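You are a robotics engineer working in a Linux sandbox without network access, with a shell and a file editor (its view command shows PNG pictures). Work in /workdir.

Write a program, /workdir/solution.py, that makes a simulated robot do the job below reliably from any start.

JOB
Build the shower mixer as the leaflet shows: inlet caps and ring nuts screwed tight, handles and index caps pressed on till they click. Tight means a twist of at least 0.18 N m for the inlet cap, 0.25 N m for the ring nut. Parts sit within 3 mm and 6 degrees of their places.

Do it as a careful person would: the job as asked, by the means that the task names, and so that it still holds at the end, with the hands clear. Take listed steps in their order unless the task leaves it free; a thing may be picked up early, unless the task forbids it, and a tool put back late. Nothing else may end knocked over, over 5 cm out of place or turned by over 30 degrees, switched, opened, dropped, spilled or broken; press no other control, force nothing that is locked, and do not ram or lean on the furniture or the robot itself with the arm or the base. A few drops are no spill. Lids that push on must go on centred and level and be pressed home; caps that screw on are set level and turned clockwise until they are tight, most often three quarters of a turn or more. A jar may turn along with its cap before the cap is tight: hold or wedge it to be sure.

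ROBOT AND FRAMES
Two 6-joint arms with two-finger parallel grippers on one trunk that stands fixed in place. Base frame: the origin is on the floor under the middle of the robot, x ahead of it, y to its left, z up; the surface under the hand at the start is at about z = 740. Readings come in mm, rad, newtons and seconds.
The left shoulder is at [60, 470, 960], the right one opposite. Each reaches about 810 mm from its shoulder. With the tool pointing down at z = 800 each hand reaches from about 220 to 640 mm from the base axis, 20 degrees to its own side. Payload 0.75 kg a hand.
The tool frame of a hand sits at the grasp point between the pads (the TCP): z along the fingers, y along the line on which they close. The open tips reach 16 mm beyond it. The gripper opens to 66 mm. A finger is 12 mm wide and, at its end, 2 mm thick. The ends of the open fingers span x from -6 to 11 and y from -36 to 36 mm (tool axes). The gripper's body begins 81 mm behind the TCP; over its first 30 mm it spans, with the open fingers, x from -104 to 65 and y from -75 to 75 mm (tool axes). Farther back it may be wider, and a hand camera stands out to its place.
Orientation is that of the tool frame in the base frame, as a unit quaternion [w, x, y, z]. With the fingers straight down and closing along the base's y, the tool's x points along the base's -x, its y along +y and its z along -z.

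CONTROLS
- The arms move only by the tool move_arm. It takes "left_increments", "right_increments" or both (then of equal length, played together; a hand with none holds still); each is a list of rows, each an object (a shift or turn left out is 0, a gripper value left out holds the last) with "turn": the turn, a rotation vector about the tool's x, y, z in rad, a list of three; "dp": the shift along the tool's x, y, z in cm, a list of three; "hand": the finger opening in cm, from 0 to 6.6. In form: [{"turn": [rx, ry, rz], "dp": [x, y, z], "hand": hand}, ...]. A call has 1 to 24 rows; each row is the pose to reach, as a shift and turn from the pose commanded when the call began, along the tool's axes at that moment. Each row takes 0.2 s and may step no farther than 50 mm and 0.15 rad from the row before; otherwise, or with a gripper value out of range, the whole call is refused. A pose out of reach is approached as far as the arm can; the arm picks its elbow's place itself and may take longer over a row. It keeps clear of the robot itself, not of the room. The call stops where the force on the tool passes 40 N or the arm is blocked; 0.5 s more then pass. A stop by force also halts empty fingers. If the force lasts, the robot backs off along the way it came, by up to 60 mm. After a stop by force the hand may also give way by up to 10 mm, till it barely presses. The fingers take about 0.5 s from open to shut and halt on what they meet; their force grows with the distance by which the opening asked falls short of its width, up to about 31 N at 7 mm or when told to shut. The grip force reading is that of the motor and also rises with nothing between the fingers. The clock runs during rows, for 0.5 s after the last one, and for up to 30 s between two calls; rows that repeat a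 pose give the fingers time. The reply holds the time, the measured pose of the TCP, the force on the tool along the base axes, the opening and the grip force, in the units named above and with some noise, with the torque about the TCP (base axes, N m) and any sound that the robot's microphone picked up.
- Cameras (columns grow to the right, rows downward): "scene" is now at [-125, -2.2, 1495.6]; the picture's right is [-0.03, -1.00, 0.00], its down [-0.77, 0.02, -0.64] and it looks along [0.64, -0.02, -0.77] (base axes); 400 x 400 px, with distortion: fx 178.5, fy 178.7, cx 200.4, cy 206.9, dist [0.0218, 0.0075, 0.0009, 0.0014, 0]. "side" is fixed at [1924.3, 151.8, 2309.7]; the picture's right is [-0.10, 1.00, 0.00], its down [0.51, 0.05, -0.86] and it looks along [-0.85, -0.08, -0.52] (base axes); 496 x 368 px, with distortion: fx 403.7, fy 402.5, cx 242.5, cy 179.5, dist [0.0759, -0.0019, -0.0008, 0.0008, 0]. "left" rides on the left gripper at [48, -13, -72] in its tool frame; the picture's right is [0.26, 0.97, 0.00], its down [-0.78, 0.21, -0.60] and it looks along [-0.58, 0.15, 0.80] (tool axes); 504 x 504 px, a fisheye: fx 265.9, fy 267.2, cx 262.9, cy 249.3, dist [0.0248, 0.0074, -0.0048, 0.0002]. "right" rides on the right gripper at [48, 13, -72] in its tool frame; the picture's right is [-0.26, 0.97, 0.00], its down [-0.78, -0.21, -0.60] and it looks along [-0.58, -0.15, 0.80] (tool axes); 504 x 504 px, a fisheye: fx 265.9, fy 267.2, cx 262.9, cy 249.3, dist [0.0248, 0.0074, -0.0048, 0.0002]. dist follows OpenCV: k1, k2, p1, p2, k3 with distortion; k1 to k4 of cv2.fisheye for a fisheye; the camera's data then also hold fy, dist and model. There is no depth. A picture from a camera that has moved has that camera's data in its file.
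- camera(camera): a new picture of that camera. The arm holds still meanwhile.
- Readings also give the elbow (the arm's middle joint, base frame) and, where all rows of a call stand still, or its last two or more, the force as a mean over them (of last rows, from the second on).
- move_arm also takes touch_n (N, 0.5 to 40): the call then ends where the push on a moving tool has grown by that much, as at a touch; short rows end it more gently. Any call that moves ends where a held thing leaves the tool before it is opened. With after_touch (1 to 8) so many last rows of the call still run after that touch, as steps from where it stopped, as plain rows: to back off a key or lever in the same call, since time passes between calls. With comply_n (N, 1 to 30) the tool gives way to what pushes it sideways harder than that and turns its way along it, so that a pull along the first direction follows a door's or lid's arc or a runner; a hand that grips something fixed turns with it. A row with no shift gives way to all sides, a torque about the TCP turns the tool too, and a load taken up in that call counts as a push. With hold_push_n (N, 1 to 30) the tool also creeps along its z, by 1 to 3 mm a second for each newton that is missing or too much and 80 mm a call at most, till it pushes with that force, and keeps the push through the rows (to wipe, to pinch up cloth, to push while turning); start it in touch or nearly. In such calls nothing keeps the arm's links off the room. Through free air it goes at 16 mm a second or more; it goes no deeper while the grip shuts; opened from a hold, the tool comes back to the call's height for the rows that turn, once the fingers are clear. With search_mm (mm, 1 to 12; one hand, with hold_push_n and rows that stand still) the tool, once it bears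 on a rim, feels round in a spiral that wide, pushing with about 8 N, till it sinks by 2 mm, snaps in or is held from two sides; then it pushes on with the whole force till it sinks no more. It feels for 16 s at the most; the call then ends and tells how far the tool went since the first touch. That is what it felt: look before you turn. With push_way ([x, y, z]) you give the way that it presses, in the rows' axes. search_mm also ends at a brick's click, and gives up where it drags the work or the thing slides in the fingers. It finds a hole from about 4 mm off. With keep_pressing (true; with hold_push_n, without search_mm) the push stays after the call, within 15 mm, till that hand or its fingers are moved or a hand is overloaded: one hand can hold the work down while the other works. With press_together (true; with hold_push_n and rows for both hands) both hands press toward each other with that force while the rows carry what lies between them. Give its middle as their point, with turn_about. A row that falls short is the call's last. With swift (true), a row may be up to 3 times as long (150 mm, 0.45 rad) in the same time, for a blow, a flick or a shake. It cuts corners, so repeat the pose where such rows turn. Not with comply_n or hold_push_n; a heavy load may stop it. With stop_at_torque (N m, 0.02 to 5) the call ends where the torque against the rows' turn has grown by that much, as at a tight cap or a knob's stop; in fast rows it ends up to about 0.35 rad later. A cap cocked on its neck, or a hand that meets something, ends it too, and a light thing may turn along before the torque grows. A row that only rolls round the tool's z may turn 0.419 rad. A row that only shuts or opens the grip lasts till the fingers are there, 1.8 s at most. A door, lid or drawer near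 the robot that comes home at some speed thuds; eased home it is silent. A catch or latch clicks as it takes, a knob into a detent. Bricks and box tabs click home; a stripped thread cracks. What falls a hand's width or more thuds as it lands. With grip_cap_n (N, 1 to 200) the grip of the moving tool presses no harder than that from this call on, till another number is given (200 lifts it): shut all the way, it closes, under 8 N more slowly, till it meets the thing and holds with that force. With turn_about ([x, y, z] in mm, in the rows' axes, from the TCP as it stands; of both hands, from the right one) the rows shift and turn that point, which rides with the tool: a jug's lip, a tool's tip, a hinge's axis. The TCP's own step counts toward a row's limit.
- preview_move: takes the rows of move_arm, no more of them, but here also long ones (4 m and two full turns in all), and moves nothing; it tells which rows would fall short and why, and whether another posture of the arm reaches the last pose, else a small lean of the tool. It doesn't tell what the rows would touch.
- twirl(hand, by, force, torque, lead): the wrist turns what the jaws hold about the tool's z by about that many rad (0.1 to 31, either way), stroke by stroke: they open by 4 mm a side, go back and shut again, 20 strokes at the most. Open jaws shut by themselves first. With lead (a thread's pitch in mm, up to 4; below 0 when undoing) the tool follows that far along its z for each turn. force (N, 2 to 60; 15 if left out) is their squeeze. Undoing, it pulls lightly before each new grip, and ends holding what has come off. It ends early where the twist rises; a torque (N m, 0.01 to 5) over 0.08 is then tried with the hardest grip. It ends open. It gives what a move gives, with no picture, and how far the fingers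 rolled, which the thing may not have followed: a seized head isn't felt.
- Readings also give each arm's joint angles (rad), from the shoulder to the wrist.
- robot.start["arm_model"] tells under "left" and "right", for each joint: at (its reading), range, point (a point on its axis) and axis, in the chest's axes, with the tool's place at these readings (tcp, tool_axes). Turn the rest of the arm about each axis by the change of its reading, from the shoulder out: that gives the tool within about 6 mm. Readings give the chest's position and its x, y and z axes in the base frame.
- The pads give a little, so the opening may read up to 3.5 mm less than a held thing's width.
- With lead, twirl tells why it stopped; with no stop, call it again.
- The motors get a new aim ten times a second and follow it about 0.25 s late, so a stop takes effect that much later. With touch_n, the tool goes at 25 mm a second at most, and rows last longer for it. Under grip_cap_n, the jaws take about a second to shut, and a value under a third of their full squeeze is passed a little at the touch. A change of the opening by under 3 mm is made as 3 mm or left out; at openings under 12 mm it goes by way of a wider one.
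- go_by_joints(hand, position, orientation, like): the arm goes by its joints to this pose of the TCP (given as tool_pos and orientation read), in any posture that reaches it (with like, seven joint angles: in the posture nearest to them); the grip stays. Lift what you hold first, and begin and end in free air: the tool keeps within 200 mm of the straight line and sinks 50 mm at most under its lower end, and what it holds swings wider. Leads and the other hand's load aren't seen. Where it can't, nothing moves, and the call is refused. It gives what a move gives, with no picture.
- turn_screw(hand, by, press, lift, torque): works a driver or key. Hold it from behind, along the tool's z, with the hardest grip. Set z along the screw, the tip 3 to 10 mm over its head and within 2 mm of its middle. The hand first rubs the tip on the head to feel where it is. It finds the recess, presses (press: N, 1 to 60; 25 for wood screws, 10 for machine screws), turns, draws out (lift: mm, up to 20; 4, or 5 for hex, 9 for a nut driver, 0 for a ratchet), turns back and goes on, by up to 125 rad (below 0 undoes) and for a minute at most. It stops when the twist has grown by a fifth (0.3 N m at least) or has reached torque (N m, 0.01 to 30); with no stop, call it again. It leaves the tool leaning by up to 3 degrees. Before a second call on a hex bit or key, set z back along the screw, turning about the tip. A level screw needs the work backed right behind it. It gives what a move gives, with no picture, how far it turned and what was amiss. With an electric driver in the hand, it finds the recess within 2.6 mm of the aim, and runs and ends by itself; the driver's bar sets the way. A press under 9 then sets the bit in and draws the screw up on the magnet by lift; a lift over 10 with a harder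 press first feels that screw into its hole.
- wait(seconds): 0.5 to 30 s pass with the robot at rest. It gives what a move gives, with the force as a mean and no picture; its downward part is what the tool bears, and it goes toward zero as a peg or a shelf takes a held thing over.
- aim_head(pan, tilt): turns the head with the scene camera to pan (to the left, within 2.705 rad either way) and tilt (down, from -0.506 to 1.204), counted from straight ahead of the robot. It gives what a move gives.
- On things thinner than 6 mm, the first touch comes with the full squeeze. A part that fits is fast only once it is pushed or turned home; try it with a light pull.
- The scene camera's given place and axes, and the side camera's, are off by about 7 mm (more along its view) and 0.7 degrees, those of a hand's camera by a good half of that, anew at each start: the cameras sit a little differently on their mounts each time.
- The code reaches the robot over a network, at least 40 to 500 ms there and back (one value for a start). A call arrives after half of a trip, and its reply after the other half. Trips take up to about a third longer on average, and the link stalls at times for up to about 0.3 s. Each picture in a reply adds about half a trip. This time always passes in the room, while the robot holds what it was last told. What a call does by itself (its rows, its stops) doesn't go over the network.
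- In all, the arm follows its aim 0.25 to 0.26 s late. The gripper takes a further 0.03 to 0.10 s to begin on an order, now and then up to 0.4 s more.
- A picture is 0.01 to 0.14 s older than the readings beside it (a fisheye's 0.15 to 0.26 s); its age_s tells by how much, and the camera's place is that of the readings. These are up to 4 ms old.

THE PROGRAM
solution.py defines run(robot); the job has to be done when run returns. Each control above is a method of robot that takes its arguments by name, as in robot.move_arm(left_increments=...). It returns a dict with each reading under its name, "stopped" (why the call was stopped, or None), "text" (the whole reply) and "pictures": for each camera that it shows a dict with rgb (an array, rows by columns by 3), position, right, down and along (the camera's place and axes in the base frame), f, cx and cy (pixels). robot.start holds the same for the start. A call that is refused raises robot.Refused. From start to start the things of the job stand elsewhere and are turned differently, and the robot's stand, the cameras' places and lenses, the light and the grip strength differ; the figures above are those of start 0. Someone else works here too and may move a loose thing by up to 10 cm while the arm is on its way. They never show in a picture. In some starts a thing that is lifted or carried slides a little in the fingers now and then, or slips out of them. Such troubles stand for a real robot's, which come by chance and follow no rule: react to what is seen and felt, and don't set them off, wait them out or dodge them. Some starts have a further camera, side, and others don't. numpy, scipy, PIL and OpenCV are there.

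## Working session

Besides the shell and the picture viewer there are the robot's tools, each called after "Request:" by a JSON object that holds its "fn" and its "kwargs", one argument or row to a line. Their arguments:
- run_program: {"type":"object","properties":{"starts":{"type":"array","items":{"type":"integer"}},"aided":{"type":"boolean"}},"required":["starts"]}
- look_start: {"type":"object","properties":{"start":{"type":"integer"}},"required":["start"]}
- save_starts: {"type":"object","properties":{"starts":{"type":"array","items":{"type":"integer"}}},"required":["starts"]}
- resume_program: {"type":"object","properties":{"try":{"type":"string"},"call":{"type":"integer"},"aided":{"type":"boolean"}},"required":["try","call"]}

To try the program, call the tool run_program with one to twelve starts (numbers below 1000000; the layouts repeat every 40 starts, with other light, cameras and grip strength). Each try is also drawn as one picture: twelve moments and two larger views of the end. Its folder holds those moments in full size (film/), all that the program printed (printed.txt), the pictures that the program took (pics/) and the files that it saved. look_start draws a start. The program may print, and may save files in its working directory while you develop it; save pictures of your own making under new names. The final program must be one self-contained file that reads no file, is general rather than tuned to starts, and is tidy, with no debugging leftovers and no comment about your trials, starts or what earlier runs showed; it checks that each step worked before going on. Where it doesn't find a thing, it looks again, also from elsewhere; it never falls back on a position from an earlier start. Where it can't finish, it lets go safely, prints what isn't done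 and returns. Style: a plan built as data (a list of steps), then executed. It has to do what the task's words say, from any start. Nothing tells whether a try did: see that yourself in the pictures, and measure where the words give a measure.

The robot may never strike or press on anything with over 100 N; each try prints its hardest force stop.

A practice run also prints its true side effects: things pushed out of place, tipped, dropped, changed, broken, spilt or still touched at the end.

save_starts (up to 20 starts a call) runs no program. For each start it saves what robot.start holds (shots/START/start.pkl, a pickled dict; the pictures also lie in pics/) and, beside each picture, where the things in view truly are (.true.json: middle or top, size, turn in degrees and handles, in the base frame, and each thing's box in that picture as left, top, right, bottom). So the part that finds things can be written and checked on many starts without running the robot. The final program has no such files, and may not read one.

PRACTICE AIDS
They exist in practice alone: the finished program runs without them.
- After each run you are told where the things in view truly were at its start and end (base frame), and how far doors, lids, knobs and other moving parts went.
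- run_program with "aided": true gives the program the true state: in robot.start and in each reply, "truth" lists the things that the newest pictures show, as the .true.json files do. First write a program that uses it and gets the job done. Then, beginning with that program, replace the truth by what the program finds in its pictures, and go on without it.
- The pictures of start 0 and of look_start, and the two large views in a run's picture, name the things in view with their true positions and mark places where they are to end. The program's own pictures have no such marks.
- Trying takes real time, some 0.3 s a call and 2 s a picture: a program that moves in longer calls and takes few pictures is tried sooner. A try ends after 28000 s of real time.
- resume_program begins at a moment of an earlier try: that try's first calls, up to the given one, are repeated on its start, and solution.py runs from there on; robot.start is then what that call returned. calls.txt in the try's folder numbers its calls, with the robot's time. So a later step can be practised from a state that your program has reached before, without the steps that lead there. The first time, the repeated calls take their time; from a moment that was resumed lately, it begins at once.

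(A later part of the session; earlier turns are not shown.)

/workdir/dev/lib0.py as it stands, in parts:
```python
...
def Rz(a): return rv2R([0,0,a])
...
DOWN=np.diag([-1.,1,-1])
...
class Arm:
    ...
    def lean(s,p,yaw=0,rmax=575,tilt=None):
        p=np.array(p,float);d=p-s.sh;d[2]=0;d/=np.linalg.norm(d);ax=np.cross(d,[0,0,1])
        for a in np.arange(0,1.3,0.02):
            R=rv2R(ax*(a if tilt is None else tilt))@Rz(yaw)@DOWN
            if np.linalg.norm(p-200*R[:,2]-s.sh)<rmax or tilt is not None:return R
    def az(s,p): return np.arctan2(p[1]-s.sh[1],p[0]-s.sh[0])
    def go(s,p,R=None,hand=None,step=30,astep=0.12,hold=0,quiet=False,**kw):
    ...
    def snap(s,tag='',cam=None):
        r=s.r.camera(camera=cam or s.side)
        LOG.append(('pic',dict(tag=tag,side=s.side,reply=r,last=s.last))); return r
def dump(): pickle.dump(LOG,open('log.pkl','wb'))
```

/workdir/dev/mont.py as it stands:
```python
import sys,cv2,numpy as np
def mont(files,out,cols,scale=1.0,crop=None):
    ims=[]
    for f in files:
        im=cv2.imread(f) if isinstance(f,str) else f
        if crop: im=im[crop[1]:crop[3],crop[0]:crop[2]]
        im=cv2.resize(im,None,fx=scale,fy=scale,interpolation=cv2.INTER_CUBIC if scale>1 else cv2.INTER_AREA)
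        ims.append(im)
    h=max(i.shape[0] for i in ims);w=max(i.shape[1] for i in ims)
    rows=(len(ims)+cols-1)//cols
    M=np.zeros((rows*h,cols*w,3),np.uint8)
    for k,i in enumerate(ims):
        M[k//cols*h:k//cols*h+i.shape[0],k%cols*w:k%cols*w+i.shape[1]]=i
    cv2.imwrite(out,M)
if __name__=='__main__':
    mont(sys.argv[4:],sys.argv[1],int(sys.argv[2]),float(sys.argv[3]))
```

View /workdir/dev/m.png

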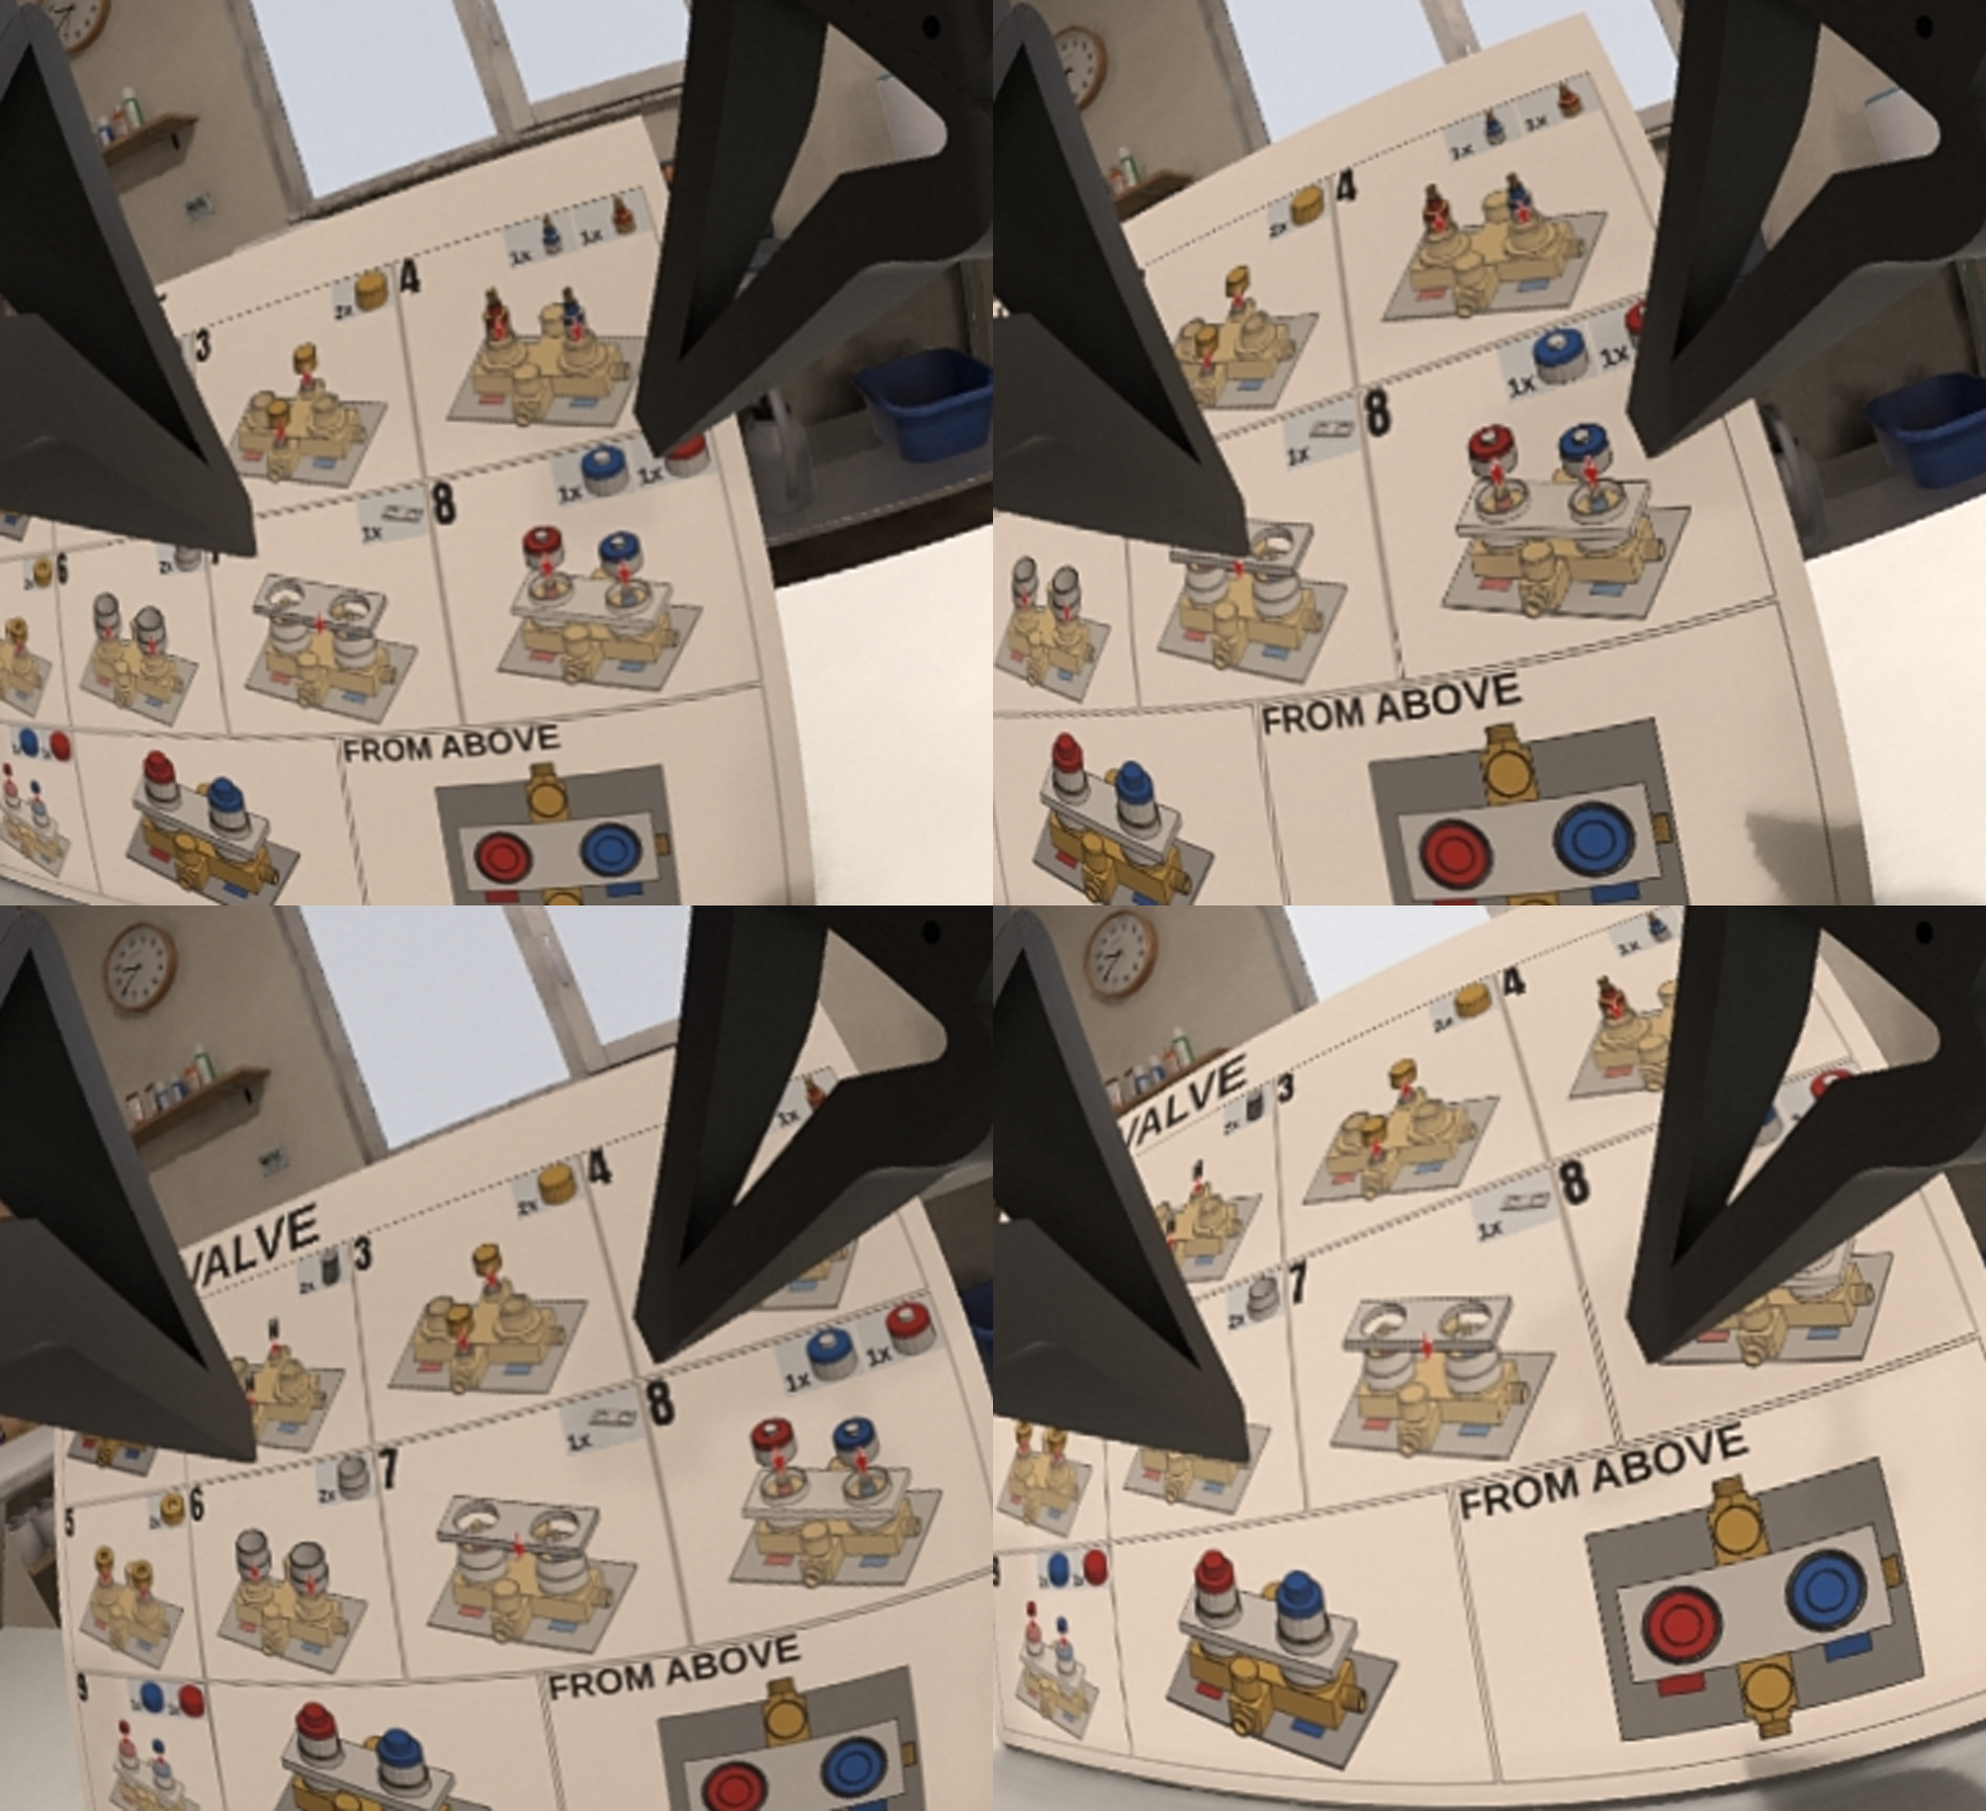

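View /workdir/dev/m2.png

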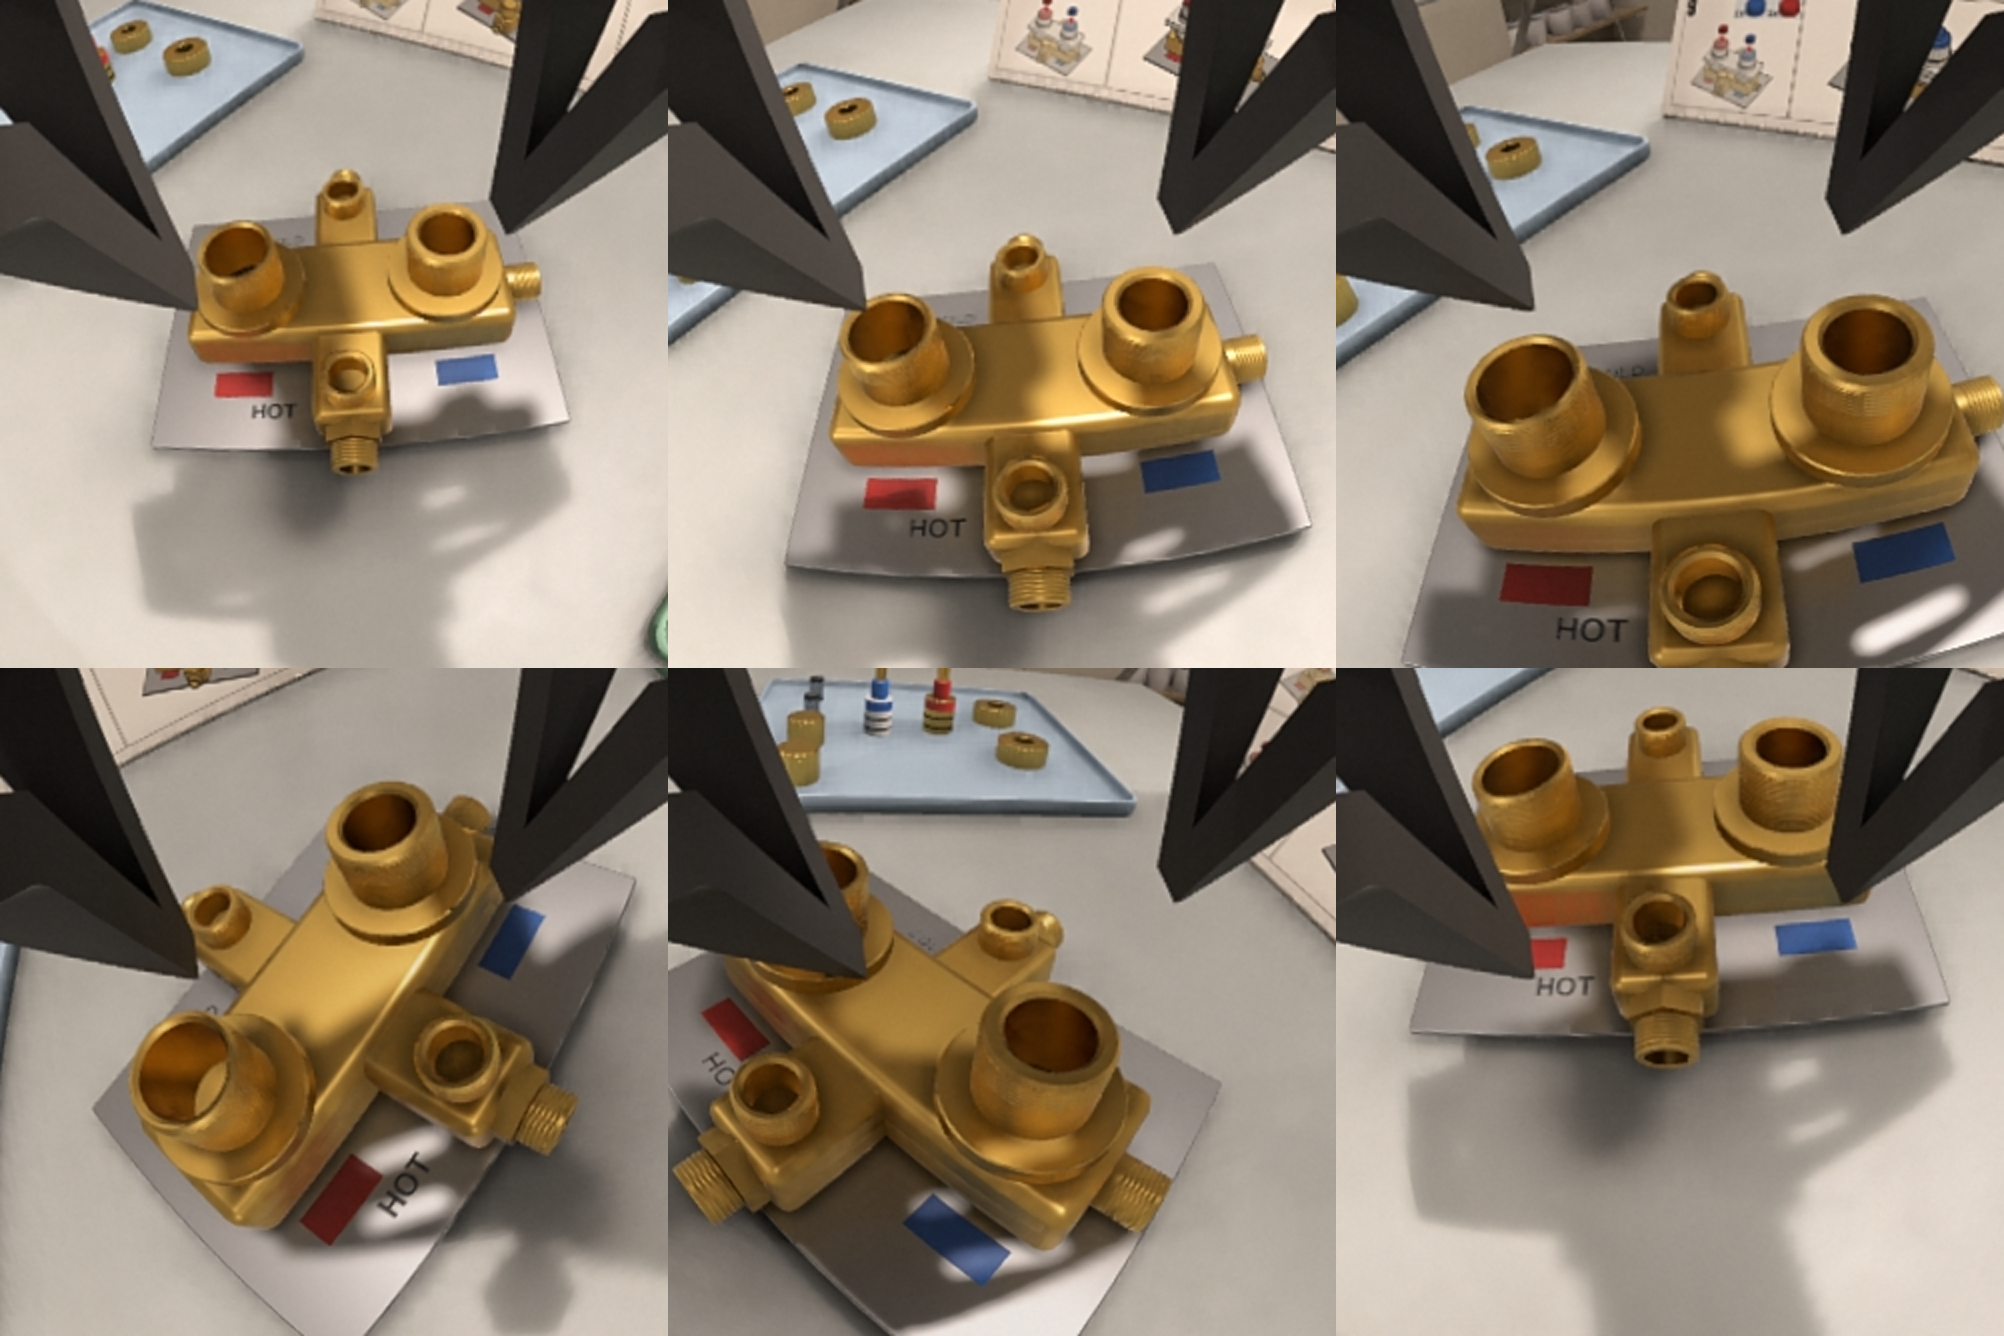

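```bash
cd /workdir && python3 -c "
import sys;sys.path.insert(0,'dev')
from mont import mont
import cv2
mont([cv2.rotate(cv2.imread(f'runs/005_start0/pics/{s:03d}_right.png'),cv2.ROTATE_180) for s in (38,40,42,45)],'dev/m.png',2,2.2,(20,150,454,504))
mont([cv2.rotate(cv2.imread(f'runs/005_start0/pics/{s:03d}_left.png'),cv2.ROTATE_180) for s in (53,55,58,62)],'dev/m2.png',2,2.2,(30,150,464,504))
"
```

```text
(no output)
```

View /workdir/dev/m.png

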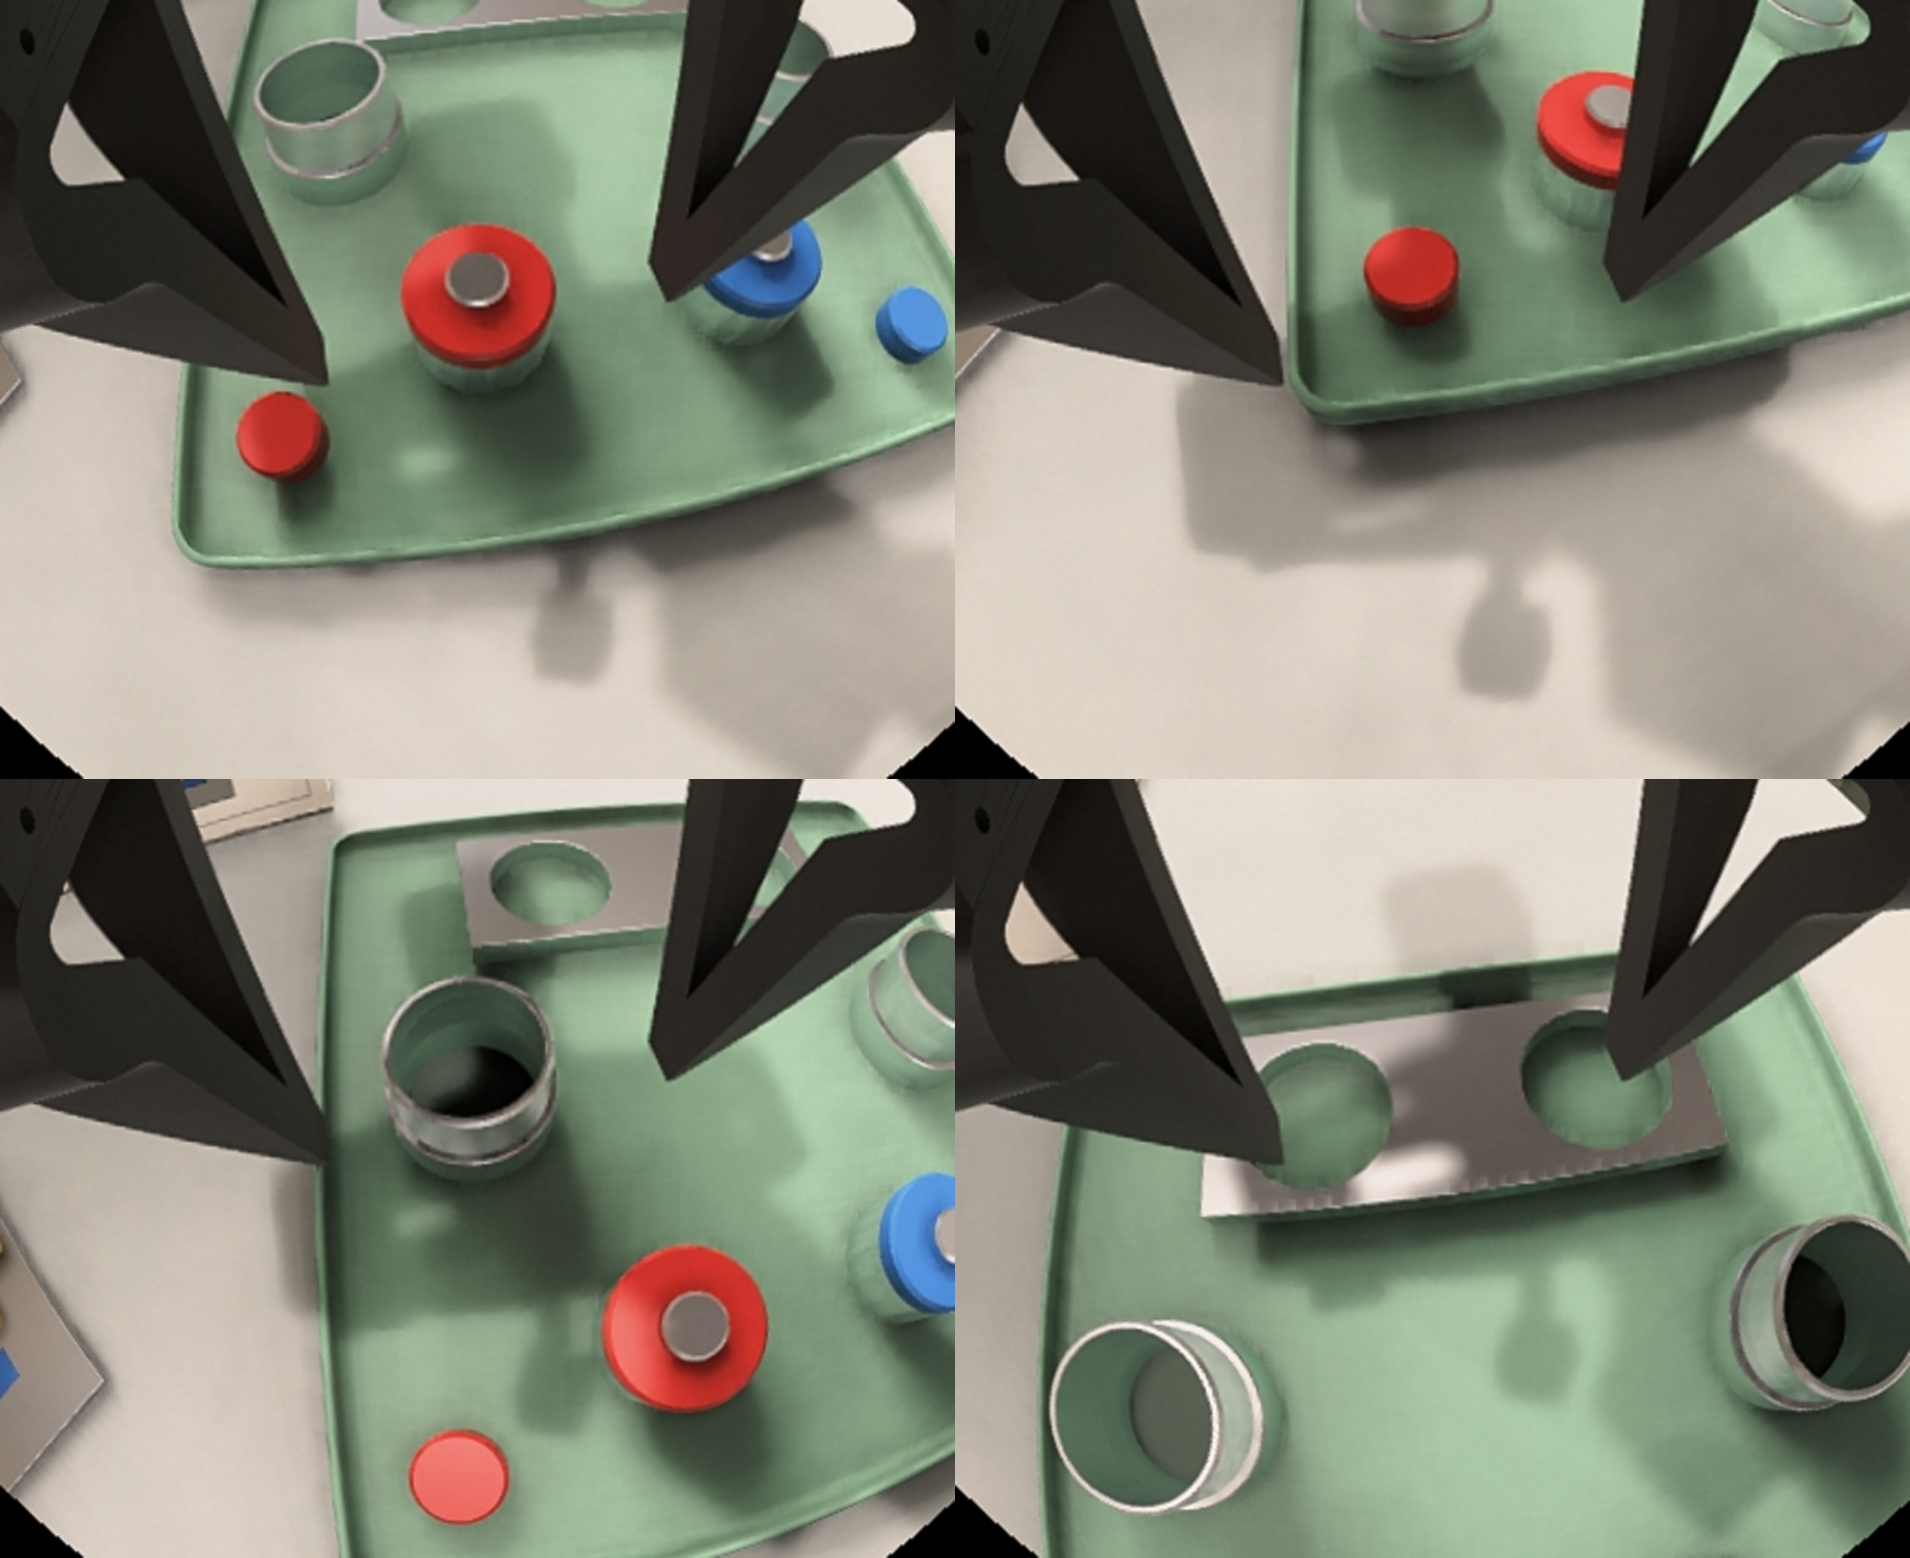

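View /workdir/dev/m2.png

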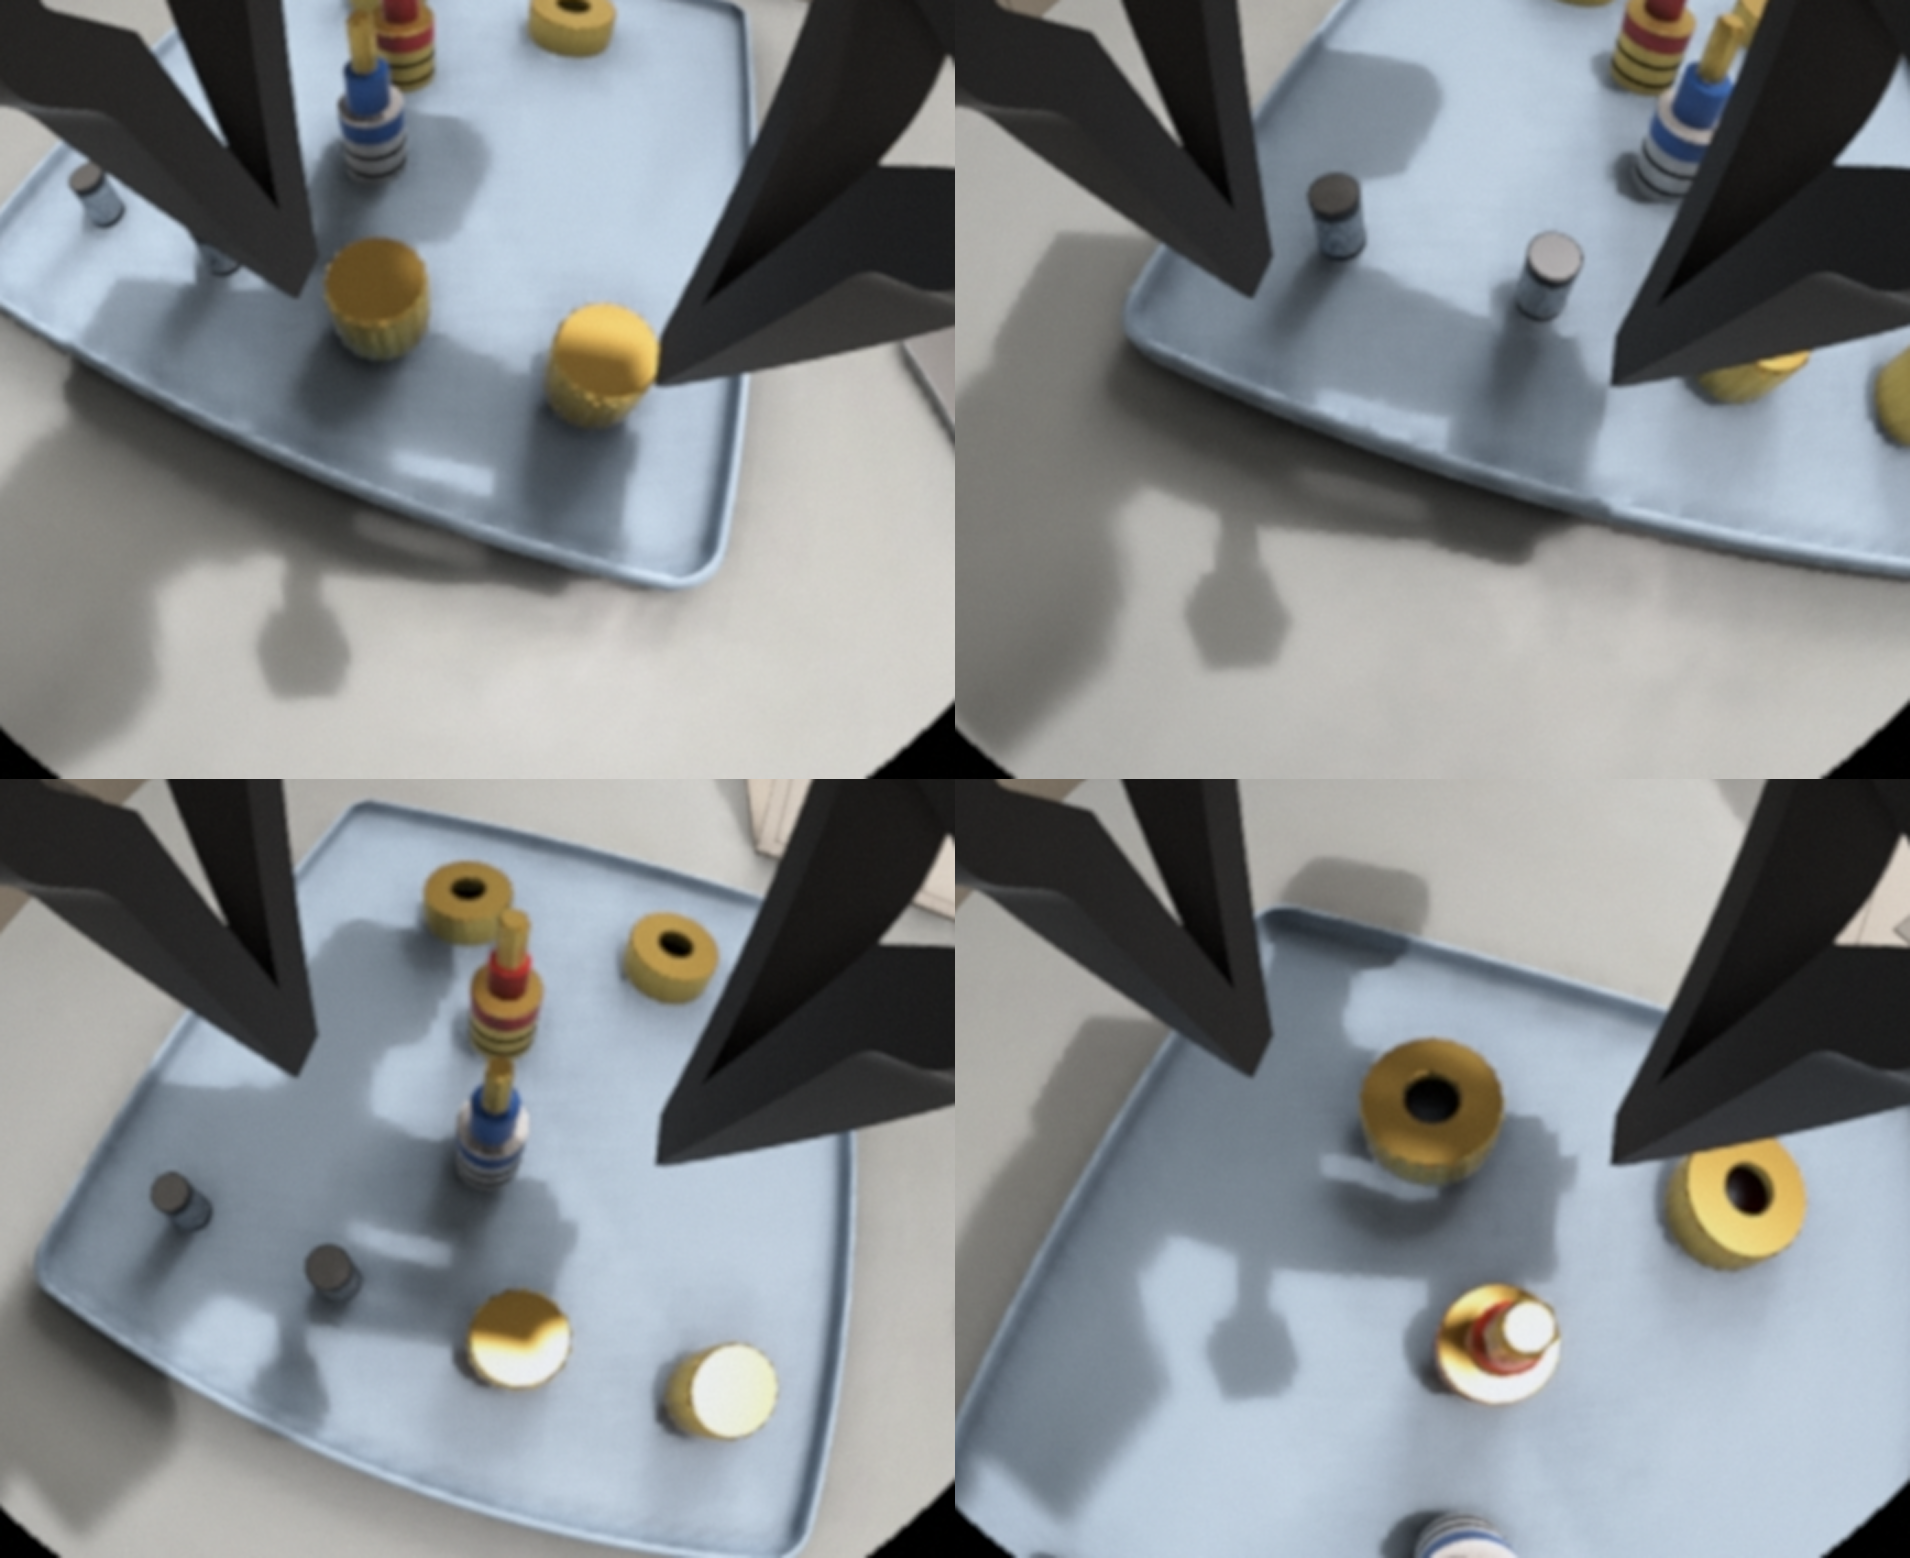

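```bash
cd /workdir && cat dev/lib0.py > solution.py; cat >> solution.py <<'E'
def run(robot):
    L=Arm(robot,'left');R=Arm(robot,'right')
    def body(r): print('   body',[(t['centre'],t['yaw'],t['tilt']) for t in r['truth'] if t['name']=='mixer body'])
    R.go([400,-300,1000],DOWN)
    b=[t for t in robot.start['truth'] if t['name']=='mixer body'][0]
    c=np.array(b['centre']);a=np.radians(b['yaw'])
    red=c+Rz(a)@[-52,0,0];red[2]=790
    print(red)
    Rg=L.lean(red,L.az(red))
    L.go(red+[0,0,100],Rg);L.go(red+[0,0,40],Rg,hold=2);L.snap('pre')
    L.go(red,Rg,hold=2);L.snap('pre')
    r=L.go(red,Rg,hand=0,hold=5);print(r['text']);L.snap('g')
    for k in range(1,5):
        r=L.go(red+np.array([-35,0,0])*k,Rg,step=10,hold=2);print(r['left_moment']);body(L.snap('drag'))
    p=L.p
    for k in range(1,4):
        r=L.go(p,Rz(0.3*k)@Rg,astep=0.05,hold=2);print(r['left_moment']);body(L.snap('drag'))
    r=L.go(p+[0,0,30],hold=3);body(L.snap('lift'))
    r=L.go(p,hold=3,step=5);body(L.snap('lift'))
    L.go(p,hand=66,hold=4)
    L.go(p+[0,0,100]);body(L.snap('end'))
    dump()
E
```

```text
(no output)
```

Request:
{"fn": "run_program", "kwargs": {
  "starts": [0],
  "aided": true
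}}

```text
start 0: the program ran to its end; ended at 31 s after 29 calls; force stops 0; side effects: none; picture: runs/006_start0/film.png
truly, at the start (base frame, mm): mixer body middle [488.0, 41.0, 769.0], turned -54.0 degrees; mesh strainer middle [460.0, 429.0, 755.0], turned -93.0 degrees; red cartridge middle [560.0, 350.0, 774.0], turned -161.0 degrees; chrome sleeve middle [545.0, -200.0, 762.0], turned -100.0 degrees; mesh strainer middle [457.0, 374.0, 755.0], turned -93.0 degrees; blue cartridge middle [510.0, 342.0, 774.0], turned -180.0 degrees; chrome sleeve middle [516.0, -362.0, 762.0], turned -100.0 degrees; cover plate middle [612.0, -295.0, 749.0], turned -100.0 degrees; inlet cap middle [454.0, 319.0, 754.0], turned -93.0 degrees; ring nut middle [618.0, 380.0, 752.0], turned -93.0 degrees; red handle middle [462.0, -228.0, 759.0], turned -100.0 degrees; red index cap middle [444.0, -166.0, 749.0], turned -100.0 degrees; inlet cap middle [451.0, 257.0, 754.0], turned -93.0 degrees; ring nut middle [613.0, 290.0, 752.0], turned -93.0 degrees; blue handle middle [447.0, -307.0, 759.0], turned -100.0 degrees; blue index cap middle [410.0, -359.0, 749.0], turned -100.0 degrees
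truly, at the end (base frame, mm): mixer body middle [485.0, 42.0, 769.0], turned -53.0 degrees; red cartridge middle [560.0, 350.0, 774.0], turned -161.0 degrees; chrome sleeve middle [545.0, -200.0, 762.0], turned -100.0 degrees; mesh strainer middle [457.0, 374.0, 755.0], turned -93.0 degrees; blue cartridge middle [510.0, 342.0, 774.0], turned -180.0 degrees; chrome sleeve middle [516.0, -362.0, 762.0], turned -100.0 degrees; cover plate middle [612.0, -295.0, 749.0], turned -100.0 degrees; inlet cap middle [454.0, 319.0, 754.0], turned -93.0 degrees; ring nut middle [618.0, 380.0, 752.0], turned -93.0 degrees; red handle middle [462.0, -228.0, 759.0], turned -100.0 degrees; red index cap middle [444.0, -166.0, 749.0], turned -100.0 degrees; inlet cap middle [451.0, 257.0, 754.0], turned -93.0 degrees; ring nut middle [613.0, 290.0, 752.0], turned -93.0 degrees; blue handle middle [447.0, -307.0, 759.0], turned -100.0 degrees; blue index cap middle [410.0, -359.0, 749.0], turned -100.0 degrees; trim tray middle [525.0, -280.0, 746.0], turned -100.0 degrees
ht_elbow: [141.7, -428.9, 1252.0]
left joints allow a turn about the tool's z of: [2.967, -2.967]
chest position: [-0.2, -0.2, 960.1]
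chest axes: [[1.0, 0.0, 0.0002], [0.0, 1.0, 0.0], [-0.0002, 0.0, 1.0]]
head pan, tilt: [-0.026, 0.874]
left go [422.4  83.1 790. ] err [17.1  8.5  4.1] fk [-0.6 -0.2  0.2] dq [-29.   6. -28. -12.  14.  -0.] F [-10.9, 9.6, -0.3] stopped in row 5 (left hand): the held thing left the tool; the commanded pose is now the measured one gap 0.0 t 10.7
[-0.24, -0.14, 0.02]
   body [([485.0, 42.0, 769.0], -53.0, 0)]
left go [387.4  83.1 790. ] err [ 18.4  12.6 -10.8] fk [-0.1 -0.4  0.7] dq [-37.  39. -37. -16.  16.  -5.] F [11.8, -12.7, -5.4] None gap 0.0 t 12.6
[0.14, 0.2, 0.03]
   body [([485.0, 42.0, 769.0], -53.0, 0)]
left go [352.4  83.1 790. ] err [19.   9.6 -9.9] fk [0.  0.1 0.4] dq [-36.  40. -39. -19.  16.  -1.] F [10.4, -12.1, -5.0] None gap 0.0 t 14.6
[0.13, 0.22, 0.02]
   body [([485.0, 42.0, 769.0], -53.0, 0)]
left go [317.4  83.1 790. ] err [19.3  9.9 -9. ] fk [ 0.   0.3 -0.3] dq [-37.  34. -28. -26.  11.   5.] F [9.1, -12.1, -5.4] None gap 0.0 t 16.5
[0.15, 0.21, -0.01]
   body [([485.0, 42.0, 769.0], -53.0, 0)]
left go [317.4  83.1 790. ] err [18.3  9.4 -9. ] fk [-0.1  0.7 -0.3] dq [-35.  33. -24. -27.   8.   3.] F [4.0, -4.8, -5.4] None gap 0.0 t 18.9
[-0.2, -0.11, -0.02]
   body [([485.0, 42.0, 769.0], -53.0, 0)]
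left go [317.4  83.1 790. ] err [18.   9.3 -8.6] fk [-0.2  0.1  0.3] dq [-34.  31. -25. -25.   8.   5.] F [3.9, -5.1, -5.8] None gap 0.0 t 21.2
[-0.07, -0.06, -0.04]
   body [([485.0, 42.0, 769.0], -53.0, 0)]
left go [317.4  83.1 790. ] err [17.7  9.3 -8.1] fk [ 0.2 -0.3  0.7] dq [-34.  29. -25. -24.   8.   2.] F [4.1, -4.0, -5.0] None gap 0.0 t 23.7
[-0.23, -0.09, -0.01]
   body [([485.0, 42.0, 769.0], -53.0, 0)]
left go [317.4  83.1 820. ] err [ 16.4  11.  -12.6] fk [0.1 0.3 0.2] dq [-34.  35. -16. -24.   3.   9.] F [0.6, 0.4, -7.5] None gap 0.0 t 25.2
   body [([485.0, 42.0, 769.0], -53.0, 0)]
left go [317.4  83.1 790. ] err [21.6  3.3 10.6] fk [ 0.   0.5 -0.1] dq [-34.  -9. -25. -24.   8.   9.] F [0.3, -0.1, 4.0] None gap 0.0 t 27.8
   body [([485.0, 42.0, 769.0], -53.0, 0)]
left go [317.4  83.1 790. ] err [22.   3.8  9.8] fk [-0.1 -0.3  0.4] dq [-34.  -9. -24. -24.   4.   9.] F [-1.1, 0.7, 2.5] None gap 66.0 t 29.9
left go [317.4  83.1 890. ] err [ 16.7  11.2 -15. ] fk [ 0.1  0.3 -0.3] dq [-34.  35.  -4. -24.  -8.   7.] F [-0.9, 2.1, -6.9] None gap 66.0 t 31.3
   body [([485.0, 42.0, 769.0], -53.0, 0)]
```

```bash
cd /workdir; d=$(ls -d runs/* | tail -1); head -40 $d/printed.txt|cut -c1-200; python3 dev/mont.py dev/m.png 4 0.9 $(ls $d/pics/*left.png | tail -n +2)
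```

```text
right go [ 400. -300. 1000.] err [ 1.8  1.9 -6.1] fk [-0.4  0.1  0.3] dq [  2.  24. -11.   2.   8.   1.] F [11.6, 6.2, 3.3] None gap 66.0 t 1.4
[457.43516688  83.06888371 790.        ]
left go [457.4  83.1 890. ] err [-4.5 -0.3  3.8] fk [-0.   0.1  0.3] dq [  6. -20.  24.  -0.  -6.   8.] F [-14.1, 13.3, -0.7] None gap 66.0 t 3.4
left go [457.4  83.1 830. ] err [ 1.2 -3.4  6.6] fk [-0.3  0.1  0.3] dq [  3.  -4. -15.  -0.   9.   1.] F [-1.9, 1.3, 3.1] None gap 66.0 t 5.0
left go [457.4  83.1 790. ] err [ 1.  -3.2  7. ] fk [-0.2  0.   0.3] dq [  3. -10.  -6.  -0.   4.   1.] F [4.0, -3.9, 2.6] None gap 66.0 t 6.5
left go [457.4  83.1 790. ] err [ 0.3 -1.8  4.8] fk [-0.7 -0.2  0.6] dq [  3. -10.   1.  -0.   2.   1.] F [2.9, -2.4, 8.0] None gap 29.6 t 8.9
clock: 8.9
left_tool_pos: [457.7, 81.3, 794.8]
left_orientation: [0.003, 0.377, 0.926, -0.001]
left_force: [2.9, -2.4, 8.0]
left_mean force: [2.67, -2.27, 6.96]
left_moment: [0.05, 0.15, -0.01]
left_finger_gap: 29.6
left_grip_force: 30.0
left_joint angles: [0.775, 0.906, 0.0, 1.016, 0.0, 1.213, 0.0]
left_elbow: [255.1, 279.0, 1097.8]
right_tool_pos: [401.2, -299.4, 993.4]
right_orientation: [-0.009, 0.001, 1.0, -0.004]
right_force: [7.3, 4.0, 0.4]
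right_mean force: [8.47, 4.77, 0.8]
right_moment: [-0.17, 0.15, -0.01]
right_finger_gap: 66.0
right_grip_force: 0.1
right_joint angles: [0.463, 0.106, 0.0, 1.662, 0.002, 1.395, 0.463]
right_elbow: [141.7, -428.9, 1252.0]
left joints allow a turn about the tool's z of: [2.967, -2.967]
chest position: [-0.2, -0.2, 960.1]
chest axes: [[1.0, 0.0, 0.0002], [0.0, 1.0, 0.0], [-0.0002, 0.0, 1.0]]
head pan, tilt: [-0.026, 0.874]
left go [422.4  83.1 790. ] err [17.1  8.5  4.1] fk [-0.6 -0.2  0.2] dq [-29.   6. -28. -12.  14.  -0.] F [-10.9, 9.6, -0.3] stopped in row 5 (left hand): the held thing left the tool; the commanded p
[-0.24, -0.14, 0.02]
   body [([485.0, 42.0, 769.0], -53.0, 0)]
left go [387.4  83.1 790. ] err [ 18.4  12.6 -10.8] fk [-0.1 -0.4  0.7] dq [-37.  39. -37. -16.  16.  -5.] F [11.8, -12.7, -5.4] None gap 0.0 t 12.6
[0.14, 0.2, 0.03]
   body [([485.0, 42.0, 769.0], -53.0, 0)]
left go [352.4  83.1 790. ] err [19.   9.6 -9.9] fk [0.  0.1 0.4] dq [-36.  40. -39. -19.  16.  -1.] F [10.4, -12.1, -5.0] None gap 0.0 t 14.6
[0.13, 0.22, 0.02]
   body [([485.0, 42.0, 769.0], -53.0, 0)]
left go [317.4  83.1 790. ] err [19.3  9.9 -9. ] fk [ 0.   0.3 -0.3] dq [-37.  34. -28. -26.  11.   5.] F [9.1, -12.1, -5.4] None gap 0.0 t 16.5
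[0.15, 0.21, -0.01]
```

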